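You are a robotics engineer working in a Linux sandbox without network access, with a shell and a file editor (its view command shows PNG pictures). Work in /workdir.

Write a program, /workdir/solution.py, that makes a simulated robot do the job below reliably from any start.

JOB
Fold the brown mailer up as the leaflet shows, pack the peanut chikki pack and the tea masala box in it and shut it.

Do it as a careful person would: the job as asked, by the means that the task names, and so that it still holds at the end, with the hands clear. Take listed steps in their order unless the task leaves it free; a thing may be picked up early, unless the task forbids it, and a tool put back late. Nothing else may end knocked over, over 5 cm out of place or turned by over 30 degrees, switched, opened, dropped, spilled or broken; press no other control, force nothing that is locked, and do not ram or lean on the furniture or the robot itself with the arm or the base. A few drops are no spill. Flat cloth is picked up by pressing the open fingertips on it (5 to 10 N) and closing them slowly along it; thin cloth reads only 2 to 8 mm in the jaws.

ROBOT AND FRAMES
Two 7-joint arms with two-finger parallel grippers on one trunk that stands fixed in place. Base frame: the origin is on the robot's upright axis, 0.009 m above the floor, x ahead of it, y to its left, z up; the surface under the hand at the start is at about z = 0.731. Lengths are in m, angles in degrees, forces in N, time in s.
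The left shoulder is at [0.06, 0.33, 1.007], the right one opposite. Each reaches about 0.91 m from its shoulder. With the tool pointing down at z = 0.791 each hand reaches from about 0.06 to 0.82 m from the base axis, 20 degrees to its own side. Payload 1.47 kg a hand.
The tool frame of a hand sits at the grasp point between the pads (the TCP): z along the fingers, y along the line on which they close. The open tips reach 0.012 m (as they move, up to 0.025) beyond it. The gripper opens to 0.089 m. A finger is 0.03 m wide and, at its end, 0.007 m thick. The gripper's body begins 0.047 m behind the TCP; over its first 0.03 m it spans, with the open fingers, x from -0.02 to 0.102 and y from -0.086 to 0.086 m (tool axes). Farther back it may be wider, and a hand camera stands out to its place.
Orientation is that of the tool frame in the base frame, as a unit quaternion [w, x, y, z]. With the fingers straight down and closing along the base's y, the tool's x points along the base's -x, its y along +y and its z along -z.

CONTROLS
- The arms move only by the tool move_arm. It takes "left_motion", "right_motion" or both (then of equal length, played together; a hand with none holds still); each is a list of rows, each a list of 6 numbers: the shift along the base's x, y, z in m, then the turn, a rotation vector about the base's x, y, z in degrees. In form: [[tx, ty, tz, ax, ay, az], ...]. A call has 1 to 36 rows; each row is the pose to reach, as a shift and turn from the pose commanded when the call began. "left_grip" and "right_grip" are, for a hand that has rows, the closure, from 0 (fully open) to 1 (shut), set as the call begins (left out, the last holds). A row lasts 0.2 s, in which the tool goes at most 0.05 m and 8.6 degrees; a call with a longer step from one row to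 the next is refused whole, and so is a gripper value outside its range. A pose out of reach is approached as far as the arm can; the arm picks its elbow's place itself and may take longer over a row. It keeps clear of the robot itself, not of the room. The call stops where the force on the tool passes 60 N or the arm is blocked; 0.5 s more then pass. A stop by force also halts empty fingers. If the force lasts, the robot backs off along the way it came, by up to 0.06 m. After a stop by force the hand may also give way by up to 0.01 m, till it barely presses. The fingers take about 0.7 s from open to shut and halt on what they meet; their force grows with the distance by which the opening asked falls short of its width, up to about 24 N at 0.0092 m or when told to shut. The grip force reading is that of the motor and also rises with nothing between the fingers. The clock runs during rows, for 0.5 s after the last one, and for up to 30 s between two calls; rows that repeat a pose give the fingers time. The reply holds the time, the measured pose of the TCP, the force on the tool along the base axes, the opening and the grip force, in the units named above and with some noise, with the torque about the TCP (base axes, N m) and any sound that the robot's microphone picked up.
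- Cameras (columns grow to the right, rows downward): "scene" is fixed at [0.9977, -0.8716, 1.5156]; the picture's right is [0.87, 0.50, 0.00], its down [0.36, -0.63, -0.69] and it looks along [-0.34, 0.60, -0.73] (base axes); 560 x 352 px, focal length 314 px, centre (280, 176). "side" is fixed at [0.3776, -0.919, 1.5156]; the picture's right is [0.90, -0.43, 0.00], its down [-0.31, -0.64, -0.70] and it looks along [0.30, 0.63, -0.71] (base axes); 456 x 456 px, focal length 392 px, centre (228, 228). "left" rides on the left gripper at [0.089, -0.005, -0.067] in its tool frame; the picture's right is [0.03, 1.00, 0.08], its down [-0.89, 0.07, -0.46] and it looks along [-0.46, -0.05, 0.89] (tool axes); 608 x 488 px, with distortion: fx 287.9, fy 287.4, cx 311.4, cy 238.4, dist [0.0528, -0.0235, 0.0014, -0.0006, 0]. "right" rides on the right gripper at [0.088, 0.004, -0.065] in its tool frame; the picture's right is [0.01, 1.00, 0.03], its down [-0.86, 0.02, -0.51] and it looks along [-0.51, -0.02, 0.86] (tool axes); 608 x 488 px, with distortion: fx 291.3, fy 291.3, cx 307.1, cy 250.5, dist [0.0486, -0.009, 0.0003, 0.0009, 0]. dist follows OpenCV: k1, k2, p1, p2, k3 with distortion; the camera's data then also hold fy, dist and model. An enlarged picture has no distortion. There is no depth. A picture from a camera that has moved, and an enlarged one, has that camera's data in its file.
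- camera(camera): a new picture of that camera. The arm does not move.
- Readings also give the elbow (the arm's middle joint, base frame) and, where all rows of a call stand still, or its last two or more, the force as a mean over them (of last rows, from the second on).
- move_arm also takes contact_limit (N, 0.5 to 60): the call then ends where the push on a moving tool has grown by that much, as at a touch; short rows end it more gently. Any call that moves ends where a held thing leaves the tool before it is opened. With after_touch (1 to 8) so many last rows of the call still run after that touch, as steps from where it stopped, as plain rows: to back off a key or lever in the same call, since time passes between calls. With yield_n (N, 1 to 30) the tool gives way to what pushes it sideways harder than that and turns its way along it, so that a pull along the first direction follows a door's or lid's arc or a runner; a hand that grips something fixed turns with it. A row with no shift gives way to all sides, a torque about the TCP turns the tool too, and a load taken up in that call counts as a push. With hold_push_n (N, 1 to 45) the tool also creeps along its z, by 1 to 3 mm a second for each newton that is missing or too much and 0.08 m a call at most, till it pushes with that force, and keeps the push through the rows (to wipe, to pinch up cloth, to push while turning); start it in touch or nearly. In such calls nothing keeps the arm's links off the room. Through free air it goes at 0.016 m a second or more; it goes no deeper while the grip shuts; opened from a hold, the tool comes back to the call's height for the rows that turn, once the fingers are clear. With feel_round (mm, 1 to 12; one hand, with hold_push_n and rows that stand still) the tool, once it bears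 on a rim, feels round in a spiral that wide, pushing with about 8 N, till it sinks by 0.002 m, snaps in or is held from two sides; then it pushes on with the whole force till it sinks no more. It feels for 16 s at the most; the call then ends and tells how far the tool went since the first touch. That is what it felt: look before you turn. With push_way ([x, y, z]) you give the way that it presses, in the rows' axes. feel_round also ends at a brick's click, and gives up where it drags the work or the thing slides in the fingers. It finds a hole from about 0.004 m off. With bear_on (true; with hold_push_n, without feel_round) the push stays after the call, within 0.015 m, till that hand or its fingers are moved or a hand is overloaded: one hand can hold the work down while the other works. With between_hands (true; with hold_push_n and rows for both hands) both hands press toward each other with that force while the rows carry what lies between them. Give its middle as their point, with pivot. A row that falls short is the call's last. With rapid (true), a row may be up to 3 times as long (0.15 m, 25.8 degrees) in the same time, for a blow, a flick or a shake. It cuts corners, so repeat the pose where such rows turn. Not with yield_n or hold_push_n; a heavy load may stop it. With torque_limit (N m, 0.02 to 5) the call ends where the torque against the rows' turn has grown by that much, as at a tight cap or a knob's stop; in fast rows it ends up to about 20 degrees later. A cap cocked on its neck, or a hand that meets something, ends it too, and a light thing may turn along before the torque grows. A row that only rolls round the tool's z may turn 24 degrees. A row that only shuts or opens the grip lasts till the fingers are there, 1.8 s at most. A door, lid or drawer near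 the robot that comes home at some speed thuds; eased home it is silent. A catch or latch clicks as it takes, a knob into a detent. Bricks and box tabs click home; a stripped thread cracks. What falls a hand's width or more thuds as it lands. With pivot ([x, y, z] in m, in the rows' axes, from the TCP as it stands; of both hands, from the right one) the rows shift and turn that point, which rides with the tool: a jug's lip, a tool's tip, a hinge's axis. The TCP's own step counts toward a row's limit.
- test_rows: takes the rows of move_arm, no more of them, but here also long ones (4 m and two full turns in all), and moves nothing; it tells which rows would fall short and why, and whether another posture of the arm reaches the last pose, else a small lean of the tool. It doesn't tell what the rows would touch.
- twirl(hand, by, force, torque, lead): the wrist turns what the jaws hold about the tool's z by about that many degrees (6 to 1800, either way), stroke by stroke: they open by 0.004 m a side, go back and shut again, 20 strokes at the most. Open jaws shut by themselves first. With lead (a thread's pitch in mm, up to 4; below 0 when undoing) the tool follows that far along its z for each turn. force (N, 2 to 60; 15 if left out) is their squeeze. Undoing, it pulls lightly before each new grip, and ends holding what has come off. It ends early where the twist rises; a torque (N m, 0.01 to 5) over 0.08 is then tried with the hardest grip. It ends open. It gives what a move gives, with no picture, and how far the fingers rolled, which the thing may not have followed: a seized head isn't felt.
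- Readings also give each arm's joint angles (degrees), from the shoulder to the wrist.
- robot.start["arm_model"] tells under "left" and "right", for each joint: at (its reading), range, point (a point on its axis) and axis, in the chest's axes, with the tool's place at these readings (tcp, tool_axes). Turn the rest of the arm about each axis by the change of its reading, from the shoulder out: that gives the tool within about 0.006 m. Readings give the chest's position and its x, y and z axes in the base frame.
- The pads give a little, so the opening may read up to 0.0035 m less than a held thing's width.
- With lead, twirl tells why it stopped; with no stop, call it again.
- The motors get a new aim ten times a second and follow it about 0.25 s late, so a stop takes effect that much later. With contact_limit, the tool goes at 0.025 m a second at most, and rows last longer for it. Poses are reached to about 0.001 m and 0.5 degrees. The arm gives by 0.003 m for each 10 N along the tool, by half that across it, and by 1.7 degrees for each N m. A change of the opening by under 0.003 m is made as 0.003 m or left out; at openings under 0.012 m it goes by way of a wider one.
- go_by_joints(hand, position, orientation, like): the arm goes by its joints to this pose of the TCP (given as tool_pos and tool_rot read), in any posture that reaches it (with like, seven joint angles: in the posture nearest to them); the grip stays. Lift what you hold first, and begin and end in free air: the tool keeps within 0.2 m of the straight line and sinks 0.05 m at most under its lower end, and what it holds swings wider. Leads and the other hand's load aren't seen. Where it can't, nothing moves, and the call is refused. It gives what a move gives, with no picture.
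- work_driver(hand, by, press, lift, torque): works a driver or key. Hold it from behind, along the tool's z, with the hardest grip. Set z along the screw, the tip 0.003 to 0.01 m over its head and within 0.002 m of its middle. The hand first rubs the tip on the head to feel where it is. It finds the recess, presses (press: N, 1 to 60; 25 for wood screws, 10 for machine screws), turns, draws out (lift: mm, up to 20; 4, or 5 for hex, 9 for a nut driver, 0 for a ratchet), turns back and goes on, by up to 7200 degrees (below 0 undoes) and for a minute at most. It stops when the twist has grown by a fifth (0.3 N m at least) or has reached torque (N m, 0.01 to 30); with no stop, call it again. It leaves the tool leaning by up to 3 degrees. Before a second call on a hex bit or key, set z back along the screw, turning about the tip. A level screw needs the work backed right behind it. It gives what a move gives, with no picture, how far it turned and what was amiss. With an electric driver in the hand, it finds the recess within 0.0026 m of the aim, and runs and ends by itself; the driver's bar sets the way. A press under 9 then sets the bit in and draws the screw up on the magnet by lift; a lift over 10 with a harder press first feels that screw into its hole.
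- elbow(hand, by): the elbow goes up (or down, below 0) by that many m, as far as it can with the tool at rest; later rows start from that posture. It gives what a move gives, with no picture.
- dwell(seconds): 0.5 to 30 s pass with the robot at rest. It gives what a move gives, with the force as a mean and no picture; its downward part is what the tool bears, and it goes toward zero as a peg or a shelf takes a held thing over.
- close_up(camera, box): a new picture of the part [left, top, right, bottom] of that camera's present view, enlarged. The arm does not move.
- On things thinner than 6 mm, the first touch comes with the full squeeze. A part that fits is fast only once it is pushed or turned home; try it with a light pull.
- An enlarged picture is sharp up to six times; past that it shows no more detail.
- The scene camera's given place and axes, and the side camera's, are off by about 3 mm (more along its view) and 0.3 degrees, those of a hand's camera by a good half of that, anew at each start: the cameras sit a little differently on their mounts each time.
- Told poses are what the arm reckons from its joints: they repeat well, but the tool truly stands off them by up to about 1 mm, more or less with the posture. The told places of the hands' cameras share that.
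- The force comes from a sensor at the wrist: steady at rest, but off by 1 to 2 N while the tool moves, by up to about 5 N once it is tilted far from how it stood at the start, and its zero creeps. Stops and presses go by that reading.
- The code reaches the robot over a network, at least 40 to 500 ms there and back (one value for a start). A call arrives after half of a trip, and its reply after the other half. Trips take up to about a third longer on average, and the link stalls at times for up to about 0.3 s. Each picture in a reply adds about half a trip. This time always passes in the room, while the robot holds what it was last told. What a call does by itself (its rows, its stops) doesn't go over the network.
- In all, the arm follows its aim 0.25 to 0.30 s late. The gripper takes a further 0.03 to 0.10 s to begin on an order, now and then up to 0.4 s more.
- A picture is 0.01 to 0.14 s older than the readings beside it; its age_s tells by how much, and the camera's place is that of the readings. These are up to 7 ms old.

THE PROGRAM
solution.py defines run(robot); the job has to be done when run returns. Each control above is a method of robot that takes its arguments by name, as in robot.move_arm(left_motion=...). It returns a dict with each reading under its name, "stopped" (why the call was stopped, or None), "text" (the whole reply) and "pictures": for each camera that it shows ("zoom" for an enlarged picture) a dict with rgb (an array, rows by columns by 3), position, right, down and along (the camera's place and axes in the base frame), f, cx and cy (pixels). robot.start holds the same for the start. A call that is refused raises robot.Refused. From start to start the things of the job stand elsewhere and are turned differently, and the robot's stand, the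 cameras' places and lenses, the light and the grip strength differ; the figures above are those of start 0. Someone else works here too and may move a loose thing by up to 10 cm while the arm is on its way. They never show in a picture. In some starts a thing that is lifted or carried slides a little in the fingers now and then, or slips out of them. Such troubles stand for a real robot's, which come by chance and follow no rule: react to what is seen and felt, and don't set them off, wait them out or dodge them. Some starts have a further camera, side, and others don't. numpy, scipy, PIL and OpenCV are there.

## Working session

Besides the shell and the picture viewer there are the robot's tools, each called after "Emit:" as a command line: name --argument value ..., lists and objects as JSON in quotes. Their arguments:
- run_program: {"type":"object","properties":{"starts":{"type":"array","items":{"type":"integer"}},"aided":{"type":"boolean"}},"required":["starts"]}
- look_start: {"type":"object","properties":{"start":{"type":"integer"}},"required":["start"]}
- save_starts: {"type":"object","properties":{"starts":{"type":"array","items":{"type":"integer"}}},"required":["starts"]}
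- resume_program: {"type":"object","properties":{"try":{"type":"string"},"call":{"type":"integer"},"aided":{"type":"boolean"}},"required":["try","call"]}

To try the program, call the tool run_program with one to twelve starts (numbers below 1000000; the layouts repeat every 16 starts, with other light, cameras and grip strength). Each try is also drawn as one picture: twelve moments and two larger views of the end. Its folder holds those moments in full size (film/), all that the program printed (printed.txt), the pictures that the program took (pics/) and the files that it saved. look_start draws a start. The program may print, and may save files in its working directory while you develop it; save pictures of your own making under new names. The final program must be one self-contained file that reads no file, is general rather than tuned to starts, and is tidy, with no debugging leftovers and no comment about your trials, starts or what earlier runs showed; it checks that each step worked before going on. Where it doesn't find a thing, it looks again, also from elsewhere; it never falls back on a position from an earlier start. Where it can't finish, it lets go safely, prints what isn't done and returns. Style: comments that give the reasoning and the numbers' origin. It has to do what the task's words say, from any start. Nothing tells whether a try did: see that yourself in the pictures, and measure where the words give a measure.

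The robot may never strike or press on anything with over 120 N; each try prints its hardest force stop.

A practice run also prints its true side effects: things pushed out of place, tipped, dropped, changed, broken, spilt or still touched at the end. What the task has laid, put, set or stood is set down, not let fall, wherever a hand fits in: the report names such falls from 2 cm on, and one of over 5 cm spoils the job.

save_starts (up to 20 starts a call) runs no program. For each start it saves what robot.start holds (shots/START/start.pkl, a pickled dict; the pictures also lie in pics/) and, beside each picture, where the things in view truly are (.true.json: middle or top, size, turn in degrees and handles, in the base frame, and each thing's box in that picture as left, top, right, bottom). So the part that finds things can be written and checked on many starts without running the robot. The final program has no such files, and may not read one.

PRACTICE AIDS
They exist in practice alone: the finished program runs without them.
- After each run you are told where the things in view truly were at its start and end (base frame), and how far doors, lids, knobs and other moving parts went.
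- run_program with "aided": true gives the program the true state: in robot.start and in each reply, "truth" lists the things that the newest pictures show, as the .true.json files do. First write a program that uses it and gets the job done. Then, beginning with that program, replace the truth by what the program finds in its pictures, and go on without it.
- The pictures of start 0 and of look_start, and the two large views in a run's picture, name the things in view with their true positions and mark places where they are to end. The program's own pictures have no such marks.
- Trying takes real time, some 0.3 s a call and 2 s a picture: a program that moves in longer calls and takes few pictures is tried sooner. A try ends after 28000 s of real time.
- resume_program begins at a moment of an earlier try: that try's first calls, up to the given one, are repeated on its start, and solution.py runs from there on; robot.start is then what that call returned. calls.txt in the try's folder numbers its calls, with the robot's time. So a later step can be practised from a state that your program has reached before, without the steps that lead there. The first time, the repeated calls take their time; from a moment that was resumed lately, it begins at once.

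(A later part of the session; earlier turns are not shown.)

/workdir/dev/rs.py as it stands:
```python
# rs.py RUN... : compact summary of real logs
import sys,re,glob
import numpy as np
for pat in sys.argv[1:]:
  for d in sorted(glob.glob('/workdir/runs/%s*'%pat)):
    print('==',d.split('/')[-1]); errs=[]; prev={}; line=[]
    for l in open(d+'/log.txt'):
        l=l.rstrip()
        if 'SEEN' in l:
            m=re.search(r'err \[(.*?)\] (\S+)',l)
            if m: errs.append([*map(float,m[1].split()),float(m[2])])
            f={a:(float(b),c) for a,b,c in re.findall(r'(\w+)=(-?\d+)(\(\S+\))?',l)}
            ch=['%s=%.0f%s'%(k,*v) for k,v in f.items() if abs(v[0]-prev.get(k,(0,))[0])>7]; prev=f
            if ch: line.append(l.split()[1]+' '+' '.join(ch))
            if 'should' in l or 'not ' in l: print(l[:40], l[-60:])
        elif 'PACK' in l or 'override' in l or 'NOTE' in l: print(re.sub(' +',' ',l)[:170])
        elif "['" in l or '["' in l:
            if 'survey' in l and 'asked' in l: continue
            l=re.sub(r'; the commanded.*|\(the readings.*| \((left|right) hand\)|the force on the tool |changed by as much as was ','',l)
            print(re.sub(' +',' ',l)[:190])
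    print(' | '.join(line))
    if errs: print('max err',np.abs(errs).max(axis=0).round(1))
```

Emit:
run_program --starts '[115,117,120,121,126,127]' --aided true

```text
start 115: the program ran to its end; ended at 1317 s after 569 calls; force stops 0; side effects: none; picture: runs/048_start115/film.png
truly, at the start (base frame, m): brown mailer middle [0.597, 0.019, 0.747], turned -73.0 degrees; peanut chikki pack middle [0.729, 0.315, 0.754], turned -125.0 degrees; brown mailer inside top [0.601, 0.02, 0.748], turned -73.0 degrees; tea masala box middle [0.639, -0.315, 0.756], turned -85.0 degrees; brown mailer right front ear middle [0.55, -0.115, 0.747], turned to -0.0 degrees (shut 90.0, open 0.0); brown mailer front wall middle [0.516, -0.006, 0.747], turned to 0.0 degrees (shut 90.0, open 0.0); brown mailer right outer wall middle [0.634, -0.101, 0.747], turned to -0.0 degrees (shut 90.0, open 0.0); brown mailer right wall top middle [0.644, -0.134, 0.747], turned to 0.0 degrees (shut 90.0, open 0.0); brown mailer right inner wall middle [0.654, -0.167, 0.747], turned to 0.0 degrees (shut 90.0, open 0.0); brown mailer left front ear middle [0.484, 0.103, 0.747], turned to -0.0 degrees (shut 90.0, open 0.0); brown mailer right back ear middle [0.711, -0.065, 0.747], turned to 0.0 degrees (shut 90.0, open 0.0); brown mailer back wall middle [0.679, 0.044, 0.747], turned to -0.0 degrees (shut 90.0, open 0.0); brown mailer left outer wall middle [0.561, 0.138, 0.747], turned to -0.0 degrees (shut 90.0, open 0.0); steel tumbler middle [0.681, 0.527, 0.798], turned 125.0 degrees; brown mailer left wall top middle [0.551, 0.172, 0.747], turned to 0.0 degrees (shut 90.0, open 0.0)
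truly, at the end (base frame, m): brown mailer middle [0.592, 0.007, 0.747], turned -92.0 degrees; peanut chikki pack middle [0.6, -0.027, 0.757], turned 177.0 degrees; brown mailer inside top [0.596, 0.007, 0.748], turned -92.0 degrees; tea masala box middle [0.603, 0.042, 0.759], turned 0.0 degrees; brown mailer right wall top middle [0.589, -0.083, 0.81], turned to 93.0 degrees (shut 90.0, open 0.0); brown mailer left wall top middle [0.594, 0.097, 0.81], turned to 91.4 degrees (shut 90.0, open 0.0); brown mailer right front ear middle [0.559, -0.082, 0.777], turned to 89.6 degrees (shut 90.0, open 0.0); brown mailer right outer wall middle [0.589, -0.087, 0.779], turned to 89.6 degrees (shut 90.0, open 0.0); brown mailer right lid wing middle [0.59, -0.075, 0.786], turned to 90.6 degrees (shut 90.0, open 0.0); brown mailer right inner wall middle [0.589, -0.079, 0.778], turned to 86.4 degrees (shut 90.0, open 0.0); brown mailer left lid wing middle [0.594, 0.089, 0.786], turned to 90.0 degrees (shut 90.0, open 0.0); brown mailer left front ear middle [0.564, 0.098, 0.777], turned to 89.5 degrees (shut 90.0, open 0.0); brown mailer right back ear middle [0.619, -0.084, 0.776], turned to 89.5 degrees (shut 90.0, open 0.0); brown mailer left outer wall middle [0.594, 0.1, 0.779], turned to 89.6 degrees (shut 90.0, open 0.0); brown mailer left inner wall middle [0.594, 0.093, 0.779], turned to 87.9 degrees (shut 90.0, open 0.0); brown mailer lid middle [0.592, 0.007, 0.809], turned to 89.3 degrees (shut 90.0, open 0.0)
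truly, parts that move: brown mailer right front ear turns from 90 (shut) to 0 (open) degrees: -0 at the start, -0 to 164.7 on the way, 89.6 at the end; brown mailer front wall turns from 90 (shut) to 0 (open) degrees: 0 at the start, 0 to 129.5 on the way, 89.2 at the end; brown mailer right outer wall turns from 90 (shut) to 0 (open) degrees: -0 at the start, -0 to 101.3 on the way, 89.6 at the end; brown mailer right wall top turns from 90 (shut) to 0 (open) degrees: 0 at the start, 0 to 94.1 on the way, 93 at the end; brown mailer right inner wall turns from 90 (shut) to 0 (open) degrees: 0 at the start, 0 to 109.8 on the way, 86.4 at the end; brown mailer left front ear turns from 90 (shut) to 0 (open) degrees: -0 at the start, -0 to 156.4 on the way, 89.5 at the end; brown mailer right back ear turns from 90 (shut) to 0 (open) degrees: 0 at the start, 0 to 158.8 on the way, 89.5 at the end; brown mailer back wall turns from 90 (shut) to 0 (open) degrees: -0 at the start, -0 to 130.9 on the way, 91.1 at the end

start 117: the program ran to its end; ended at 1093 s after 527 calls; force stops 4, the hardest at 86 N; side effects: none; picture: runs/048_start117/film.png
truly, at the start (base frame, m): brown mailer middle [0.614, -0.014, 0.751], turned -115.0 degrees; peanut chikki pack middle [0.67, -0.243, 0.759], turned 74.0 degrees; brown mailer inside top [0.618, -0.016, 0.753], turned -115.0 degrees; tea masala box middle [0.552, 0.226, 0.76], turned 88.0 degrees; brown mailer left front ear middle [0.586, 0.125, 0.751], turned to -0.0 degrees (shut 90.0, open 0.0); brown mailer front wall middle [0.537, 0.022, 0.751], turned to 0.0 degrees (shut 90.0, open 0.0); brown mailer left outer wall middle [0.667, 0.099, 0.751], turned to -0.0 degrees (shut 90.0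, open 0.0); brown mailer right front ear middle [0.49, -0.081, 0.751], turned to -0.0 degrees (shut 90.0, open 0.0); brown mailer left wall top middle [0.682, 0.131, 0.751], turned to 0.0 degrees (shut 90.0, open 0.0); brown mailer left inner wall middle [0.697, 0.162, 0.751], turned to 0.0 degrees (shut 90.0, open 0.0); brown mailer right outer wall middle [0.561, -0.127, 0.751], turned to -0.0 degrees (shut 90.0, open 0.0); brown mailer left back ear middle [0.739, 0.053, 0.751], turned to 0.0 degrees (shut 90.0, open 0.0); brown mailer back wall middle [0.692, -0.05, 0.751], turned to -0.0 degrees (shut 90.0, open 0.0); brown mailer right wall top middle [0.546, -0.159, 0.751], turned to 0.0 degrees (shut 90.0, open 0.0)
truly, at the end (base frame, m): brown mailer middle [0.616, -0.007, 0.751], turned -90.0 degrees; peanut chikki pack middle [0.692, -0.32, 0.759], turned 74.0 degrees; brown mailer inside top [0.62, -0.007, 0.753], turned -90.0 degrees; tea masala box middle [0.705, 0.286, 0.76], turned 105.0 degrees; brown mailer left lid wing middle [0.709, 0.098, 0.86], turned to -1.1 degrees (shut 90.0, open 0.0); brown mailer left wall top middle [0.617, 0.121, 0.807], turned to 33.4 degrees (shut 90.0, open 0.0); brown mailer tuck flap middle [0.734, -0.008, 0.936], turned to 0.1 degrees (shut 90.0, open 0.0); brown mailer left inner wall middle [0.617, 0.091, 0.819], turned to 73.3 degrees (shut 90.0, open 0.0); brown mailer left back ear middle [0.657, 0.082, 0.787], turned to 92.4 degrees (shut 90.0, open 0.0); brown mailer left outer wall middle [0.617, 0.104, 0.778], turned to 57.0 degrees (shut 90.0, open 0.0); brown mailer right lid wing middle [0.706, -0.113, 0.861], turned to 1.3 degrees (shut 90.0, open 0.0); brown mailer right front ear middle [0.575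, -0.096, 0.787], turned to 90.6 degrees (shut 90.0, open 0.0); brown mailer lid middle [0.707, -0.008, 0.86], turned to -2.1 degrees (shut 90.0, open 0.0); brown mailer left front ear middle [0.577, 0.081, 0.787], turned to 94.9 degrees (shut 90.0, open 0.0); brown mailer right inner wall middle [0.615, -0.201, 0.752], turned to -0.0 degrees (shut 90.0, open 0.0); brown mailer right wall top middle [0.615, -0.167, 0.751], turned to -0.0 degrees (shut 90.0, open 0.0)
truly, parts that move: brown mailer left front ear turns from 90 (shut) to 0 (open) degrees: -0 at the start, -0 to 163.8 on the way, 94.9 at the end; brown mailer front wall turns from 90 (shut) to 0 (open) degrees: 0 at the start, 0 to 126.3 on the way, 72.5 at the end; brown mailer left outer wall turns from 90 (shut) to 0 (open) degrees: -0 at the start, -0 to 101.9 on the way, 57 at the end; brown mailer right front ear turns from 90 (shut) to 0 (open) degrees: -0 at the start, -0 to 157.4 on the way, 90.6 at the end; brown mailer left wall top turns from 90 (shut) to 0 (open) degrees: 0 at the start, 0 to 69.8 on the way, 33.4 at the end; brown mailer left inner wall turns from 90 (shut) to 0 (open) degrees: 0 at the start, 0 to 121.9 on the way, 73.3 at the end; brown mailer right outer wall turns from 90 (shut) to 0 (open) degrees: -0 at the start, -0 to 0.9 on the way, 0.3 at the end; brown mailer left back ear turns from 90 (shut) to 0 (open) degrees: 0 at the start, 0 to 159.1 on the way, 92.4 at the end
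Trying the left outer wall again: the tabs did not click.
Trying the left outer wall again: something lies on the ears.
Trying the left outer wall again: something lies on the ears.
Trying the left outer wall again: something lies on the ears.
Stopped, as the left outer wall could not be folded. Not done: folding the mailer up, packing it, shutting it.

start 120: the program ran to its end; ended at 1187 s after 554 calls; force stops 0; side effects: none; picture: runs/048_start120/film.png
truly, at the start (base frame, m): brown mailer middle [0.594, -0.042, 0.737], turned -77.0 degrees; peanut chikki pack middle [0.73, 0.315, 0.745], turned -106.0 degrees; brown mailer inside top [0.598, -0.041, 0.738], turned -77.0 degrees; tea masala box middle [0.554, -0.292, 0.746], turned -133.0 degrees; brown mailer right front ear middle [0.538, -0.172, 0.737], turned to -0.0 degrees (shut 90.0, open 0.0); brown mailer front wall middle [0.511, -0.062, 0.737], turned to 0.0 degrees (shut 90.0, open 0.0); cleaner bottle middle [0.674, 0.482, 0.861], turned 81.0 degrees; brown mailer right outer wall middle [0.622, -0.164, 0.737], turned to -0.0 degrees (shut 90.0, open 0.0); brown mailer right wall top middle [0.63, -0.198, 0.737], turned to 0.0 degrees (shut 90.0, open 0.0); brown mailer right inner wall middle [0.638, -0.231, 0.737], turned to 0.0 degrees (shut 90.0, open 0.0); brown mailer left front ear middle [0.486, 0.049, 0.737], turned to -0.0 degrees (shut 90.0, open 0.0); brown mailer right back ear middle [0.701, -0.134, 0.737], turned to 0.0 degrees (shut 90.0, open 0.0); brown mailer left outer wall middle [0.565, 0.079, 0.737], turned to -0.0 degrees (shut 90.0, open 0.0); brown mailer back wall middle [0.677, -0.023, 0.737], turned to -0.0 degrees (shut 90.0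, open 0.0); brown mailer left wall top middle [0.557, 0.113, 0.737], turned to 0.0 degrees (shut 90.0, open 0.0); brown mailer left back ear middle [0.65, 0.088, 0.737], turned to 0.0 degrees (shut 90.0, open 0.0)
truly, at the end (base frame, m): brown mailer middle [0.602, -0.025, 0.737], turned -92.0 degrees; peanut chikki pack middle [0.607, -0.061, 0.748], turned 178.0 degrees; brown mailer inside top [0.606, -0.025, 0.738], turned -92.0 degrees; tea masala box middle [0.616, 0.008, 0.749], turned -1.0 degrees; brown mailer right wall top middle [0.599, -0.115, 0.8], turned to 93.0 degrees (shut 90.0, open 0.0); brown mailer left wall top middle [0.604, 0.065, 0.8], turned to 91.8 degrees (shut 90.0, open 0.0); brown mailer right front ear middle [0.569, -0.114, 0.767], turned to 89.5 degrees (shut 90.0, open 0.0); brown mailer right outer wall middle [0.599, -0.119, 0.769], turned to 89.6 degrees (shut 90.0, open 0.0); brown mailer right lid wing middle [0.6, -0.107, 0.776], turned to 90.4 degrees (shut 90.0, open 0.0); brown mailer right inner wall middle [0.6, -0.112, 0.769], turned to 86.3 degrees (shut 90.0, open 0.0); brown mailer left lid wing middle [0.605, 0.056, 0.776], turned to 91.3 degrees (shut 90.0, open 0.0); brown mailer left front ear middle [0.574, 0.066, 0.767], turned to 89.5 degrees (shut 90.0, open 0.0); brown mailer left outer wall middle [0.605, 0.068, 0.769], turned to 89.6 degrees (shut 90.0, open 0.0); brown mailer right back ear middle [0.629, -0.116, 0.767], turned to 89.5 degrees (shut 90.0, open 0.0); brown mailer left inner wall middle [0.604, 0.061, 0.769], turned to 87.5 degrees (shut 90.0, open 0.0); brown mailer lid middle [0.602, -0.025, 0.799], turned to 89.5 degrees (shut 90.0, open 0.0)
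truly, parts that move: brown mailer right front ear turns from 90 (shut) to 0 (open) degrees: -0 at the start, -0 to 162.8 on the way, 89.5 at the end; brown mailer front wall turns from 90 (shut) to 0 (open) degrees: 0 at the start, 0 to 128.1 on the way, 89.2 at the end; brown mailer right outer wall turns from 90 (shut) to 0 (open) degrees: -0 at the start, -0 to 102.4 on the way, 89.6 at the end; brown mailer right wall top turns from 90 (shut) to 0 (open) degrees: 0 at the start, 0 to 93.9 on the way, 93 at the end; brown mailer right inner wall turns from 90 (shut) to 0 (open) degrees: 0 at the start, 0 to 109.6 on the way, 86.3 at the end; brown mailer left front ear turns from 90 (shut) to 0 (open) degrees: -0 at the start, -0 to 156.4 on the way, 89.5 at the end; brown mailer right back ear turns from 90 (shut) to 0 (open) degrees: 0 at the start, 0 to 158.4 on the way, 89.5 at the end; brown mailer left outer wall turns from 90 (shut) to 0 (open) degrees: -0 at the start, -0 to 90.5 on the way, 89.6 at the end

start 121: the program ran to its end; ended at 1280 s after 581 calls; force stops 0; side effects: none; picture: runs/048_start121/film.png
truly, at the start (base frame, m): brown mailer middle [0.563, -0.044, 0.748], turned -97.0 degrees; peanut chikki pack middle [0.698, -0.33, 0.756], turned -126.0 degrees; brown mailer inside top [0.567, -0.044, 0.75], turned -97.0 degrees; tea masala box middle [0.592, 0.289, 0.756], turned -89.0 degrees; brown mailer left front ear middle [0.493, 0.079, 0.748], turned to -0.0 degrees (shut 90.0, open 0.0); brown mailer front wall middle [0.479, -0.034, 0.748], turned to -0.0 degrees (shut 90.0, open 0.0); brown mailer left wall top middle [0.582, 0.115, 0.748], turned to 0.0 degrees (shut 90.0, open 0.0); brown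 mailer left inner wall middle [0.587, 0.149, 0.748], turned to 0.0 degrees (shut 90.0, open 0.0); brown mailer left outer wall middle [0.578, 0.08, 0.748], turned to -0.0 degrees (shut 90.0, open 0.0)
truly, at the end (base frame, m): brown mailer middle [0.574, -0.021, 0.748], turned -88.0 degrees; peanut chikki pack middle [0.578, 0.014, 0.759], turned 3.0 degrees; brown mailer inside top [0.578, -0.021, 0.75], turned -88.0 degrees; tea masala box middle [0.586, -0.054, 0.759], turned -179.0 degrees; brown mailer left wall top middle [0.571, 0.069, 0.811], turned to 90.5 degrees (shut 90.0, open 0.0); brown mailer right wall top middle [0.577, -0.111, 0.811], turned to 91.7 degrees (shut 90.0, open 0.0); brown mailer left front ear middle [0.541, 0.068, 0.778], turned to 89.5 degrees (shut 90.0, open 0.0); brown mailer left outer wall middle [0.571, 0.073, 0.78], turned to 89.6 degrees (shut 90.0, open 0.0); brown mailer left lid wing middle [0.572, 0.061, 0.787], turned to 90.9 degrees (shut 90.0, open 0.0); brown mailer left inner wall middle [0.571, 0.065, 0.78], turned to 88.8 degrees (shut 90.0, open 0.0); brown mailer right lid wing middle [0.578, -0.102, 0.787], turned to 92.6 degrees (shut 90.0, open 0.0); brown mailer right front ear middle [0.547, -0.112, 0.778], turned to 89.5 degrees (shut 90.0, open 0.0); brown mailer right outer wall middle [0.577, -0.114, 0.78], turned to 89.6 degrees (shut 90.0, open 0.0); brown mailer right inner wall middle [0.577, -0.107, 0.78], turned to 87.7 degrees (shut 90.0, open 0.0); brown mailer left back ear middle [0.601, 0.07, 0.778], turned to 89.5 degrees (shut 90.0, open 0.0); brown mailer lid middle [0.575, -0.021, 0.81], turned to 90.1 degrees (shut 90.0, open 0.0)
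truly, parts that move: brown mailer left front ear turns from 90 (shut) to 0 (open) degrees: -0 at the start, -0 to 162.2 on the way, 89.5 at the end; brown mailer front wall turns from 90 (shut) to 0 (open) degrees: -0 at the start, -0 to 132.2 on the way, 89.3 at the end; brown mailer left wall top turns from 90 (shut) to 0 (open) degrees: 0 at the start, 0 to 91.7 on the way, 90.5 at the end; brown mailer left inner wall turns from 90 (shut) to 0 (open) degrees: 0 at the start, 0 to 110.3 on the way, 88.8 at the end; brown mailer left outer wall turns from 90 (shut) to 0 (open) degrees: -0 at the start, -0 to 100.9 on the way, 89.6 at the end; brown mailer left back ear turns from 90 (shut) to 0 (open) degrees: 0 at the start, 0 to 159.7 on the way, 89.5 at the end; brown mailer right inner wall turns from 90 (shut) to 0 (open) degrees: 0 at the start, -0.2 to 109.6 on the way, 87.7 at the end; brown mailer right front ear turns from 90 (shut) to 0 (open) degrees: -0 at the start, -0 to 156.5 on the way, 89.5 at the end
Trying the lid again: it is not folded as it should be.

start 126: the program ran to its end; ended at 1120 s after 528 calls; force stops 0; side effects: none; picture: runs/048_start126/film.png
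truly, at the start (base frame, m): brown mailer middle [0.576, 0.008, 0.743], turned -89.0 degrees; peanut chikki pack middle [0.544, 0.288, 0.75], turned -70.0 degrees; brown mailer inside top [0.58, 0.008, 0.745], turned -89.0 degrees; tea masala box middle [0.619, -0.283, 0.751], turned -91.0 degrees; brown mailer left front ear middle [0.49, 0.12, 0.743], turned to -0.0 degrees (shut 90.0, open 0.0); brown mailer left inner wall middle [0.572, 0.202, 0.743], turned to 0.0 degrees (shut 90.0, open 0.0); brown mailer left wall top middle [0.572, 0.168, 0.743], turned to 0.0 degrees (shut 90.0, open 0.0); brown mailer left outer wall middle [0.573, 0.133, 0.743], turned to -0.0 degrees (shut 90.0, open 0.0); brown mailer front wall middle [0.491, 0.006, 0.743], turned to -0.0 degrees (shut 90.0, open 0.0); brown mailer left back ear middle [0.658, 0.124, 0.743], turned to 0.0 degrees (shut 90.0, open 0.0)
truly, at the end (base frame, m): brown mailer middle [0.567, -0.017, 0.743], turned -96.0 degrees; peanut chikki pack middle [0.684, 0.243, 0.75], turned -71.0 degrees; brown mailer inside top [0.571, -0.018, 0.745], turned -96.0 degrees; tea masala box middle [0.653, -0.299, 0.751], turned -91.0 degrees; brown mailer right lid wing middle [0.649, -0.131, 0.852], turned to 4.0 degrees (shut 90.0, open 0.0); brown mailer tuck flap middle [0.692, -0.03, 0.925], turned to 0.0 degrees (shut 90.0, open 0.0); brown mailer right wall top middle [0.554, -0.144, 0.8], turned to 37.2 degrees (shut 90.0, open 0.0); brown mailer right inner wall middle [0.558, -0.113, 0.81], turned to 73.4 degrees (shut 90.0, open 0.0); brown mailer lid middle [0.661, -0.027, 0.851], turned to -4.1 degrees (shut 90.0, open 0.0); brown mailer right back ear middle [0.599, -0.11, 0.779], turned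 to 92.2 degrees (shut 90.0, open 0.0); brown mailer right outer wall middle [0.556, -0.127, 0.77], turned to 57.1 degrees (shut 90.0, open 0.0); brown mailer left lid wing middle [0.672, 0.078, 0.852], turned to 0.8 degrees (shut 90.0, open 0.0); brown mailer left front ear middle [0.538, 0.076, 0.779], turned to 90.0 degrees (shut 90.0, open 0.0); brown mailer left inner wall middle [0.587, 0.176, 0.743], turned to -0.0 degrees (shut 90.0, open 0.0); brown mailer right front ear middle [0.52, -0.101, 0.779], turned to 94.8 degrees (shut 90.0, open 0.0); brown mailer left wall top middle [0.584, 0.142, 0.743], turned to -0.0 degrees (shut 90.0, open 0.0)
truly, parts that move: brown mailer left front ear turns from 90 (shut) to 0 (open) degrees: -0 at the start, -0 to 157.9 on the way, 90 at the end; brown mailer left inner wall turns from 90 (shut) to 0 (open) degrees: 0 at the start, 0 to 0 on the way, -0 at the end; brown mailer left wall top turns from 90 (shut) to 0 (open) degrees: 0 at the start, 0 to 0 on the way, -0 at the end; brown mailer left outer wall turns from 90 (shut) to 0 (open) degrees: -0 at the start, -0 to 1.2 on the way, 0 at the end; brown mailer front wall turns from 90 (shut) to 0 (open) degrees: -0 at the start, -0 to 130.7 on the way, 74.8 at the end; brown mailer left back ear turns from 90 (shut) to 0 (open) degrees: 0 at the start, 0 to 155.9 on the way, 89.9 at the end; brown mailer right inner wall turns from 90 (shut) to 0 (open) degrees: 0 at the start, 0 to 129.4 on the way, 73.4 at the end; brown mailer right front ear turns from 90 (shut) to 0 (open) degrees: -0 at the start, -0 to 163.1 on the way, 94.8 at the end
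Trying the right outer wall again: the tabs did not click.
Trying the right outer wall again: something lies on the ears.
Trying the right outer wall again: something lies on the ears.
Trying the right outer wall again: something lies on the ears.
Stopped, as the right outer wall could not be folded. Not done: folding the mailer up, packing it, shutting it.

start 127: the program ran to its end; ended at 1232 s after 540 calls; force stops 0; side effects: none; picture: runs/048_start127/film.png
truly, at the start (base frame, m): brown mailer middle [0.595, 0.048, 0.75], turned -132.0 degrees; peanut chikki pack middle [0.601, 0.367, 0.758], turned -83.0 degrees; brown mailer inside top [0.598, 0.046, 0.752], turned -132.0 degrees; tea masala box middle [0.615, -0.227, 0.759], turned -88.0 degrees; brown mailer left front ear middle [0.609, 0.189, 0.75], turned to -0.0 degrees (shut 90.0, open 0.0); brown mailer right inner wall middle [0.465, -0.096, 0.75], turned to 0.0 degrees (shut 90.0, open 0.0); brown mailer front wall middle [0.532, 0.105, 0.75], turned to 0.0 degrees (shut 90.0, open 0.0); brown mailer right wall top middle [0.488, -0.07, 0.75], turned to -0.0 degrees (shut 90.0, open 0.0); brown mailer right outer wall middle [0.511, -0.045, 0.75], turned to -0.0 degrees (shut 90.0, open 0.0); brown mailer right back ear middle [0.581, -0.093, 0.75], turned to 0.0 degrees (shut 90.0, open 0.0); brown mailer right front ear middle [0.457, 0.02, 0.75], turned to -0.0 degrees (shut 90.0, open 0.0); brown mailer left outer wall middle [0.679, 0.141, 0.75], turned to -0.0 degrees (shut 90.0, open 0.0); brown mailer left wall top middle [0.702, 0.167, 0.75], turned to 0.0 degrees (shut 90.0, open 0.0); brown mailer right lid wing middle [0.651, -0.144, 0.75], turned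 to 0.0 degrees (shut 90.0, open 0.0); brown mailer left inner wall middle [0.725, 0.192, 0.75], turned to 0.0 degrees (shut 90.0, open 0.0); brown mailer back wall middle [0.659, -0.009, 0.75], turned to -0.0 degrees (shut 90.0, open 0.0)
truly, at the end (base frame, m): brown mailer middle [0.592, 0.033, 0.75], turned -108.0 degrees; peanut chikki pack middle [0.589, -0.001, 0.761], turned 161.0 degrees; brown mailer inside top [0.596, 0.032, 0.752], turned -108.0 degrees; tea masala box middle [0.613, 0.061, 0.762], turned -17.0 degrees; brown mailer right wall top middle [0.564, -0.053, 0.813], turned to 92.5 degrees (shut 90.0, open 0.0); brown mailer right front ear middle [0.535, -0.043, 0.781], turned to 89.5 degrees (shut 90.0, open 0.0); brown mailer left wall top middle [0.62, 0.119, 0.813], turned to 91.2 degrees (shut 90.0, open 0.0); brown mailer right outer wall middle [0.563, -0.056, 0.782], turned to 89.6 degrees (shut 90.0, open 0.0); brown mailer right lid wing middle [0.568, -0.045, 0.788], turned to 90.6 degrees (shut 90.0, open 0.0); brown mailer right inner wall middle [0.565, -0.049, 0.782], turned to 86.8 degrees (shut 90.0, open 0.0); brown mailer left front ear middle [0.592, 0.128, 0.781], turned to 89.5 degrees (shut 90.0, open 0.0); brown mailer right back ear middle [0.592, -0.062, 0.78], turned to 89.5 degrees (shut 90.0, open 0.0); brown mailer left lid wing middle [0.619, 0.109, 0.788], turned to 92.2 degrees (shut 90.0, open 0.0); brown mailer lid middle [0.593, 0.033, 0.811], turned to 91.4 degrees (shut 90.0, open 0.0); brown mailer left outer wall middle [0.621, 0.122, 0.782], turned to 89.6 degrees (shut 90.0, open 0.0); brown mailer left inner wall middle [0.619, 0.115, 0.782], turned to 88.2 degrees (shut 90.0, open 0.0)
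truly, parts that move: brown mailer left front ear turns from 90 (shut) to 0 (open) degrees: -0 at the start, -0 to 162.2 on the way, 89.5 at the end; brown mailer right inner wall turns from 90 (shut) to 0 (open) degrees: 0 at the start, 0 to 109 on the way, 86.8 at the end; brown mailer front wall turns from 90 (shut) to 0 (open) degrees: 0 at the start, 0 to 130.7 on the way, 89.6 at the end; brown mailer right wall top turns from 90 (shut) to 0 (open) degrees: -0 at the start, -0 to 99.1 on the way, 92.5 at the end; brown mailer right outer wall turns from 90 (shut) to 0 (open) degrees: -0 at the start, -0 to 90.6 on the way, 89.6 at the end; brown mailer right back ear turns from 90 (shut) to 0 (open) degrees: 0 at the start, 0 to 156.2 on the way, 89.5 at the end; brown mailer right front ear turns from 90 (shut) to 0 (open) degrees: -0 at the start, -0 to 156.3 on the way, 89.5 at the end; brown mailer left outer wall turns from 90 (shut) to 0 (open) degrees: -0 at the start, -0 to 101.1 on the way, 89.6 at the end
```

```bash
cd /workdir; python3 dev/rs.py 048 | grep -v "PACK\|stopped in row [0-9]*: asked\|held thing" | cut -c1-200; for s in 115 117 120 121 126 127; do grep "prise<raise_front" runs/048_start$s/log.txt | cut -c1-100; done
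```

```text
== 048_start115
#362 press_home<roll_in r [-5.1 88.8 36.7] F [ 2.7 -7.7 38.5] o10.5 ['heard: click, click']
#430 press_home<roll_in l [-4.1 88.2 36.5] F [ 1.5 -4.9 28. ] o10.5 ['heard: click, click']
#139 bw=62 llw=28 | #165 bw=71 llw=4 | #207 fw=75 | #229 lbe=91 | #250 fw=66 lfe=92 | #273 rbe=91 | #294 rfe=92(-3) | #324 riw=16 row=56 rwt=30 | #344 bw=92 fw=91 | #372 riw=88 row=89 rwt=91 | #402 li
max err [1.1 2.1 0.3 0.7]
== 048_start117
 NOTE #350 'stopped in row 1 (left hand): the force on the tool passed ['stopped in row 1 (left hand): the force on the tool passed its limit at 79 N (the readings are fr
#351 bear l [-0.9 89.8 40.9] F [-0.4 1.1 5.1] o11.3 ['stopped in row 1: passed its limit at 79 N 
 NOTE #352 'stopped in row 8 (left hand): the force on the tool passed ['stopped in row 8 (left hand): the force on the tool passed its limit at 74 N (the readings are fr
#353 bear l [-0.2 90.6 40.4] F [-0.8 1.5 6.1] o11.5 ['stopped in row 8: passed its limit at 74 N 
 NOTE #354 'stopped in row 8 (left hand): the force on the tool passed ['stopped in row 8 (left hand): the force on the tool passed its limit at 74 N (the readings are fr
#355 bear l [-0.1 92.8 39.4] F [ 0.8 -1.3 2.8] o12.0 ['stopped in row 8: passed its limit at 74 N 
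 NOTE #356 'stopped in row 10 (left hand): the force on the tool passed ['stopped in row 10 (left hand): the force on the tool passed its limit at 86 N (the readings are 
#357 bear l [-0.1 93.4 39. ] F [-0.4 1.7 5.2] o12.4 ['stopped in row 10: passed its limit at 86 N 
 NOTE Trying the left outer wall again: the tabs did not click.
 NOTE Trying the left outer wall again: something lies on the ears.
 NOTE Trying the left outer wall again: something lies on the ears.
 NOTE Trying the left outer wall again: something lies on the ears.
 NOTE Stopped, as the left outer wall could not be folded. Not done: folding the mailer up, packing it, shutting it.
#121 bw=61 rlw=27 | #146 bw=71 rlw=3 | #188 fw=73 | #209 rbe=91 | #229 fw=64 rfe=92 | #251 lbe=91 | #272 lfe=92(-3) | #301 liw=17(-5) low=56 lwt=31(+4) | #322 bw=88 fw=91 | #450 bw=72 fw=73 liw=97(+24
max err [1.3 1.1 0.7 0.3]
== 048_start120
#345 press_home<roll_in r [-1.9 87.5 37.4] F [ 5.4 -0.2 36.6] o11.6 ['heard: click, click']
#413 press_home<roll_in l [-2.7 90.3 36.8] F [ 2.8 -0.5 28.8] o10.4 ['heard: click, click']
#124 bw=62 llw=28 | #149 bw=71 llw=3 | #190 fw=74 | #212 lbe=91 | #233 fw=64 lfe=92 | #255 rbe=91 | #276 rfe=92 | #306 riw=16 row=57 rwt=29 | #326 bw=92 fw=91(+5) rwt=21 | #355 riw=88 row=89 rwt=91 | 
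max err [0.7 1.4 0.1 0.5]
== 048_start121
#121 swing_to enter<pressing l [-129.4 259.9 230.3] F [-0.4 0.8 1.3] o0.0 ['poor reach 3 [-29. -20. 38. 131. 14. 66. 98.]']
#157 swing_to enter<prise r [-130.2 259.8 229.8] F [-0.7 0.4 0.9] o88.7 ['poor reach 12 [ 43. -21. -32. 133. -12. 65. 107.]']
#334 roll_in<lock_wall l [-1.5 76.2 47.5] F [-0.1 3.7 2.8] o32.8 ['left hand out of reach, approached as far as the arm can: row 1 (row 1: the arm would meet the other arm; short by 0.002 m 
#335 roll_in<lock_wall l [-1.4 77.7 47.4] F [-0.7 4.9 2.5] o26.8 ['left hand out of reach, approached as far as the arm can: row 1 (row 1: the arm would meet the other arm; short by 0.004 m 
#336 roll_in<lock_wall l [-1.3 78.8 47.1] F [-0.4 6.4 2. ] o22.3 ['left hand out of reach, approached as far as the arm can: row 1 (row 1: the arm would meet the other arm; short by 0.004 m 
#342 press_home<roll_in l [-5.1 88.2 36.6] F [-2.9 2.7 33.1] o10.8 ['heard: click, click']
#410 bear r [-2.3 91.1 45.7] F [ 0.4 -0.9 22.1] o9.5 ['heard: click, click']
 NOTE Trying the lid again: it is not folded as it should be.
#120 bw=62 rlw=27 | #146 bw=71 rlw=3 | #188 fw=77 | #209 bw=60 rbe=91 | #230 fw=67 rfe=92 | #252 lbe=91 | #273 lfe=92 | #303 liw=13 low=55 lwt=33 | #324 bw=92 fw=91 | #352 liw=88 low=89 lwt=91 | #383 
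max err [0.9 1.4 0.  0.6]
== 048_start126
#103 swing_to enter<pressing r [-129.8 259.7 230.1] F [-0.3 -0.1 0.4] o0.0 ['poor reach 7 [ 74. -30. -55. 131. -26. 69. 128.]']
#122 swing_to enter<pressing r [-129.1 260.1 230.6] F [-0.7 -0.3 1.2] o0.0 ['poor reach 7 [-32. -21. 38. 133. 14. 65. 95.]']
#156 swing_to enter<prise l [-129.1 259.1 230.4] F [0.8 0. 0. ] o88.8 ['poor reach 12 [ 46. -19. -33. 132. -11. 64. 109.]']
#387 roll_in<lock_wall r [ 1.1 75.6 51.2] F [-4.2 -5. 1.8] o34.8 ['the right forearm leant on something, up to 30 N']
#388 roll_in<lock_wall r [-2.4 78.7 41.6] F [-0.2 1.9 2.5] o24.8 ['the right forearm leant on something, up to 25 N']
 NOTE Trying the right outer wall again: the tabs did not click.
 NOTE Trying the right outer wall again: something lies on the ears.
 NOTE Trying the right outer wall again: something lies on the ears.
 NOTE Trying the right outer wall again: something lies on the ears.
 NOTE Stopped, as the right outer wall could not be folded. Not done: folding the mailer up, packing it, shutting it.
#121 bw=62 llw=28 | #146 bw=71 llw=3(+3) | #191 fw=75 | #213 lbe=91 | #234 fw=65 lfe=92 | #256 rbe=91 | #277 rfe=92 | #306 riw=13(+3) row=56 rwt=32(-4) | #326 bw=87 fw=81 | #436 bw=71 riw=88(+17) rwt=
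max err [1.5 1.7 0.5 0.3]
== 048_start127
#328 press_home<roll_in l [-1.8 88.2 37.5] F [ 1.2 -0.8 32.3] o10.8 ['heard: click, click']
#400 press_home<roll_in r [-4.7 89.7 36.5] F [-4.6 0.3 32.4] o10.5 ['heard: click, click']
#482 swing_to enter<sweep r [-130.8 260.1 229.8] F [1.1 0.2 0.5] o88.8 ['poor reach 12 [ 59. -24. -29. 135. -13. 66. 146.]']
#104 bw=62 rlw=27 | #130 bw=71 rlw=3 | #171 fw=76 | #192 rbe=91 | #213 fw=66 rfe=92 | #236 lbe=91 | #257 lfe=92 | #286 liw=19(+4) low=56 lwt=28(-3) | #307 bw=92 fw=85 | #338 liw=86 low=90 lwt=101(+10)
max err [2.  3.4 0.3 0.4]
#181  prise<raise_front_wall l [-85.3  32.4  19.9] F [0.2 0.1 0.2] o74.8  
#182  prise<raise_front_wall l [-80.   31.2  19.1] F [-4.8  0.4  1.2] o75.6  
#188  prise<raise_front_wall l [-43.7  32.9  72.1] F [-7.1 -0.7  4.4] o76.4  
#162  prise<raise_front_wall r [-86.   32.1  21.7] F [0.  0.  0.1] o74.7  
#163  prise<raise_front_wall r [-79.5  32.2  20.4] F [-3.5  0.6  0.9] o75.7  
#169  prise<raise_front_wall r [-45.   33.2  72.6] F [-7.2 -1.6  4.2] o76.8  
#166  prise<raise_front_wall l [-85.3  31.5  21.2] F [-0.5  0.1  1.1] o75.2  
#167  prise<raise_front_wall l [-80.1  31.   20.6] F [-5.6  0.4  3.8] o76.4  
#171  prise<raise_front_wall l [-48.3  32.   72.6] F [-7.  -1.3  3.8] o76.4  
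#163  prise<raise_front_wall r [-85.1  31.5  20.8] F [0.3 0.2 0. ] o74.9  
#164  prise<raise_front_wall r [-80.1  31.6  19.5] F [-4.7  0.4  2. ] o76.0  
#168  prise<raise_front_wall r [-47.5  32.3  71.6] F [-7.6 -1.   5.3] o76.9  
#163  prise<raise_front_wall l [-84.8  31.7  20.7] F [-0.2 -0.2 -0.2] o74.7  
#164  prise<raise_front_wall l [-78.8  31.1  19.5] F [-4.5 -1.   1.6] o76.0  
#170  prise<raise_front_wall l [-44.5  32.7  71.7] F [-8.1 -1.3  5.4] o77.2  
#146  prise<raise_front_wall r [-85.7  31.9  20.5] F [ 0.4 -0.   0.3] o74.7  
#147  prise<raise_front_wall r [-80.1  32.   18.8] F [-4.2  2.   0.6] o75.9  
#151  prise<raise_front_wall r [-49.5  33.6  69.9] F [-8.9  0.1  6.4] o77.1  
```

```bash
cd /workdir; awk '/#30[2-9]|#3[1-9][0-9]|#4[0-4][0-9]/' runs/048_start117/log.txt | grep -v NOTE | cut -c1-125 | head -110; grep SEEN runs/048_start121/log.txt | tail -4 | cut -c1-220
```

```text
#305  holding_ears<__enter__ l [ 1.8 83.8 79.1] F [0.3 0.  6.4] o86.7  
#306  holding_ears<__enter__ l [ 1.8 83.5 82.1] F [0.3 0.9 5.7] o75.2  
#307  holding_ears<__enter__ l [ 1.1 83.4 83.4] F [-0.1  0.1  6. ] o63.3  
#308  holding_ears<__enter__ l [ 0.6 83.5 83.5] F [0.1 0.1 5.1] o51.3  
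#309  holding_ears<__enter__ l [ 1.3 83.6 83.1] F [-0.4  0.3  5.9] o41.2  
#310  holding_ears<__enter__ l [ 1.4 83.3 81.7] F [-0.1  0.8  6.8] o31.3  
#314  pinch<holding_ears r [-6.1 89.9 51.5] F [-0.2  1.8  0.1] o3.2  
#318 BEAR holding_ears r [-7.1 90.  46.2] [ 0.  0. 30.] F [ 0.2 -0.4 28.7] True o3.2 
#319 swing_to look<see_mailer l [-48.7 145.2 329.7] F [0.1 0.1 0.1] o31.3  
#320  look<see_mailer l [-48.3 145.1 329.8] F [-0.1 -0.1  0.3] o88.8  
  SEEN #322 bw=88 fw=91 lbe=92 lfe=93 liw=17 low=56 lwt=31 rbe=92 rfe=92 rlw=2 | [598.6  -7.7 748.8] -0.4 err [-0.5  0.3 -0.7
#326  roll_in<lock_wall l [ -0.8 105.9  76.6] F [0.9 1.1 0.7] o49.9  
#327  roll_in<lock_wall l [-1.4 83.2 56.4] F [0.2 1.2 2.7] o50.4  
#328  roll_in<lock_wall l [-2.  80.8 54.4] F [-0.3  1.9  3.1] o46.0  
#329  roll_in<lock_wall l [-3.1 77.9 50.1] F [-1.6  0.8 -0.8] o42.8  
#330  roll_in<lock_wall l [-1.8 76.4 48.3] F [ 2.2  1.2 -0.7] o37.3  
#331  roll_in<lock_wall l [-2.5 77.3 45. ] F [-0.3  3.7  2. ] o33.1  
#332  roll_in<lock_wall l [-1.5 80.4 41.8] F [0.5 2.5 3. ] o26.5  
#333  roll_in<lock_wall l [-1.5 81.9 42.1] F [0.5 1.6 3.7] o22.3  
#334  roll_in<lock_wall l [-2.4 89.  43.5] F [-0.1 -3.2 -0.8] o9.2  
#336 BEAR press_home l [-2.5 89.1 42. ] [ 0.  0. 15.] F [ 0.8 -0.2 15.1] True o9.2 
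#338 BEAR press_home l [-2.2 89.2 41.4] [ 0.  0. 26.] F [ 0.9  0.3 27.1] True o9.2 
#340  press_home<roll_in l [-3.1 87.7 42.5] F [0.4 1.3 1.7] o11.5  
#341  press_home<roll_in l [-2.7 87.7 40.8] F [ 0.5 -5.6 37.7] o12.4  
#341 BEAR press_home l [-2.7 87.7 40.8] [ 0.  0. 38.] F [ 0.5 -5.6 37.7] True o12.4 
#351  bear l [-0.9 89.8 40.9] F [-0.4  1.1  5.1] o11.3 ['stopped in row 1 (left hand): the force on the tool passed its limit
#353  bear l [-0.2 90.6 40.4] F [-0.8  1.5  6.1] o11.5 ['stopped in row 8 (left hand): the force on the tool passed its limit
#355  bear l [-0.1 92.8 39.4] F [ 0.8 -1.3  2.8] o12.0 ['stopped in row 8 (left hand): the force on the tool passed its limit
#357  bear l [-0.1 93.4 39. ] F [-0.4  1.7  5.2] o12.4 ['stopped in row 10 (left hand): the force on the tool passed its limi
#357 BEAR press_home l [-0.1 93.4 39. ] [ 0.  0. 48.] F [-0.4  1.7  5.2] False o12.4 
#359  roll_in<lock_wall l [ 0.3 92.9 42.3] F [ 0.8 -1.  -0.9] o26.0  
#364  roll_in<lock_wall l [ -1.3 106.3  76.5] F [0.4 2.7 0.6] o50.4  
#365  roll_in<lock_wall l [-0.9 86.6 55.3] F [1.4 5.3 0.9] o50.8  
#366  roll_in<lock_wall l [-1.6 83.8 53.1] F [1.5 4.3 0.6] o46.7  
#367  roll_in<lock_wall l [-2.8 80.1 49.4] F [ 0.3  3.5 -0.5] o42.8  
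#368  roll_in<lock_wall l [-2.2 78.4 48.3] F [0.6 3.8 1.3] o38.9  
#372  roll_in<lock_wall l [-0.9 78.2 44.7] F [0.4 3.1 2. ] o32.4  
#373  roll_in<lock_wall l [-0.4 80.8 42.4] F [0.3 2.9 3.6] o26.5  
#374  roll_in<lock_wall l [-1.  82.6 41. ] F [0.5 1.5 3.6] o22.1  
#375  roll_in<lock_wall l [-2.  89.5 42.9] F [-1.1 -1.4 -0.2] o9.2  
#377 BEAR press_home l [-3.2 89.9 40.1] [ 0.  0. 15.] F [ 0.9  1.5 14.1] True o9.2 
#379 BEAR press_home l [-3.7 90.1 39.2] [ 0.  0. 26.] F [ 1.6 -1.3 23.8] True o9.2 
#381  press_home<roll_in l [-3.7 89.5 38.8] F [-0.8 -0.3  4.4] o10.3  
#382  press_home<roll_in l [-4.  89.8 37.8] F [ 6.3 -1.5 37.2] o10.8  
#382 BEAR press_home l [-4.  89.8 37.8] [ 0.  0. 38.] F [ 6.3 -1.5 37.2] True o10.8 
#383 BEAR press_home l [-4.1 89.9 37.4] [ 0.  0. 48.] F [-0.8  0.5 45.2] True o11.3 
#387  roll_in<lock_wall l [ 0.4 89.4 41.1] F [ 0.  -0.4  0.4] o24.4  
#392  roll_in<lock_wall l [ -0.8 104.7  76.7] F [0.4 1.1 0.8] o50.4  
#393  roll_in<lock_wall l [-0.6 85.3 55.8] F [-0.3  3.6  1.7] o50.8  
#397  roll_in<lock_wall l [-1.2 82.2 54.2] F [0.5 3.2 1.7] o44.4  
#398  roll_in<lock_wall l [-0.7 78.  55.3] F [0.1 3.2 3.6] o43.7  
#399  roll_in<lock_wall l [-0.2 75.8 55.1] F [0.2 3.2 9.5] o40.7  
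#400  roll_in<lock_wall l [-1.3 76.5 46.7] F [0.5 3.7 2.2] o32.9  
#401  roll_in<lock_wall l [-1.2 79.  43.1] F [0.3 3.  4.2] o26.5  
#402  roll_in<lock_wall l [-1.8 81.6 42.3] F [1.9 1.3 3.2] o21.2  
#403  roll_in<lock_wall l [-3.4 88.7 43.2] F [-0.6 -3.4 -1.6] o9.2  
#406 BEAR press_home l [-1.5 88.6 41.2] [ 0.  0. 15.] F [-5.4  1.  17.2] True o9.2 
#407 BEAR press_home l [-2.4 89.  40.9] [ 0.  0. 26.] F [ 5.  -0.1 25.5] True o9.7 
#409  press_home<roll_in l [-1.4 88.4 42.7] F [ 0.5  2.1 -0.3] o9.7  
#410  press_home<roll_in l [-1.2 88.8 39.8] F [ 9.1 -2.  36.3] o9.9  
#410 BEAR press_home l [-1.2 88.8 39.8] [ 0.  0. 38.] F [ 9.1 -2.  36.3] True o9.9 
#413 BEAR press_home l [ 0.3 89.  37.7] [ 0.  0. 48.] F [-3.3  2.7 46.3] True o11.3 
#417  roll_in<lock_wall l [ 1.3 90.7 41. ] F [-0.2 -1.   0.1] o24.4  
#422  roll_in<lock_wall l [ -1.6 105.2  76.9] F [-0.   1.8  0.2] o50.4  
#423  roll_in<lock_wall l [-1.1 82.9 55.8] F [-0.3  2.4  1.2] o50.8  
#424  roll_in<lock_wall l [-1.4 79.8 53.7] F [-0.5  1.8  1.3] o46.0  
#425  roll_in<lock_wall l [-1.6 77.  50.7] F [-0.3  1.3  0.7] o42.3  
#426  roll_in<lock_wall l [-2.1 75.7 48.2] F [-0.3  2.3 -0.3] o37.3  
#427  roll_in<lock_wall l [-1.9 76.6 45.5] F [-0.   3.5  1.6] o32.9  
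#428  roll_in<lock_wall l [-1.4 79.3 43.9] F [1.  3.7 4.6] o26.9  
#429  roll_in<lock_wall l [-1.1 81.5 43.1] F [0.2 2.5 4.9] o21.6  
#430  roll_in<lock_wall l [-2.9 88.6 43.6] F [-1.2 -2.1 -0.7] o9.2  
#432 BEAR press_home l [-2.8 89.  42.5] [ 0.  0. 15.] F [ 1.5 -0.3 16.8] True o9.2 
#434 BEAR press_home l [-2.5 89.1 42.1] [ 0.  0. 26.] F [ 1.5 -0.3 28.7] True o9.7 
#436  press_home<roll_in l [-3.3 88.  43.7] F [ 1.   2.8 -0.5] o9.9  
#439  press_home<roll_in l [ 0.5 89.  38.6] F [ 8.4 -4.  34.4] o9.9  
#439 BEAR press_home l [ 0.5 89.  38.6] [ 0.  0. 38.] F [ 8.4 -4.  34.4] True o9.9 
#440 BEAR press_home l [ 0.5 89.1 38. ] [ 0.  0. 48.] F [ 2.1 -1.1 47.2] True o10.3 
#442  roll_in<lock_wall l [ 2.5 86.2 41.6] F [-0.6 -1.2  0.2] o24.4  
#445  holding_ears<__exit__ r [ 3.7 90.2 41.8] F [0.3 0.2 0. ] o23.9  
#447 swing_to look<see_mailer l [-48.4 144.4 329.9] F [0.2 1.1 0.6] o23.9  
#448  look<see_mailer l [-48.4 144.4 329.8] F [0.2 1.2 0.7] o88.8  
  SEEN #543 bw=88 fw=89 lbe=92 lfe=91 liw=88 llw=91 low=90 lwt=91 rbe=93 rfe=91 riw=88 rlw=91 row=90 rwt=91 tf=63 | [575.4 -21.5 746.5] 2.2 err [ 0.5  0.7 -0. ] -0.3 
  SEEN #557 bw=92 fw=89 lbe=92(+3) lfe=91 liw=88 llw=91 low=90 lwt=90 l=80(-10) rbe=93 rfe=91 riw=88 rlw=91 row=90 rwt=91 tf=93 | [575.  -20.1 746.5] 2.1 err [ 0.5  1.2 -0. ] -0.1 
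  SEEN #568 bw=92 fw=89 lbe=92 lfe=91 liw=88 llw=91 low=90 lwt=90 l=80(-9) rbe=93 rfe=91 riw=88 rlw=91 row=89 rwt=91 tf=93(+3) | [575.1 -20.1 746.5] 2.1 err [ 0.6  0.8 -0. ] -0.1 
  SEEN #582 bw=92 fw=89 lbe=92(+3) lfe=91 liw=88 llw=91 low=90 lwt=90 l=86(-4) rbe=93 rfe=91 riw=88 rlw=91 row=90 rwt=91 tf=89 | [574.9 -19.5 746.5] 1.9 err [ 0.9  1.4 -0. ] -0.0 
```

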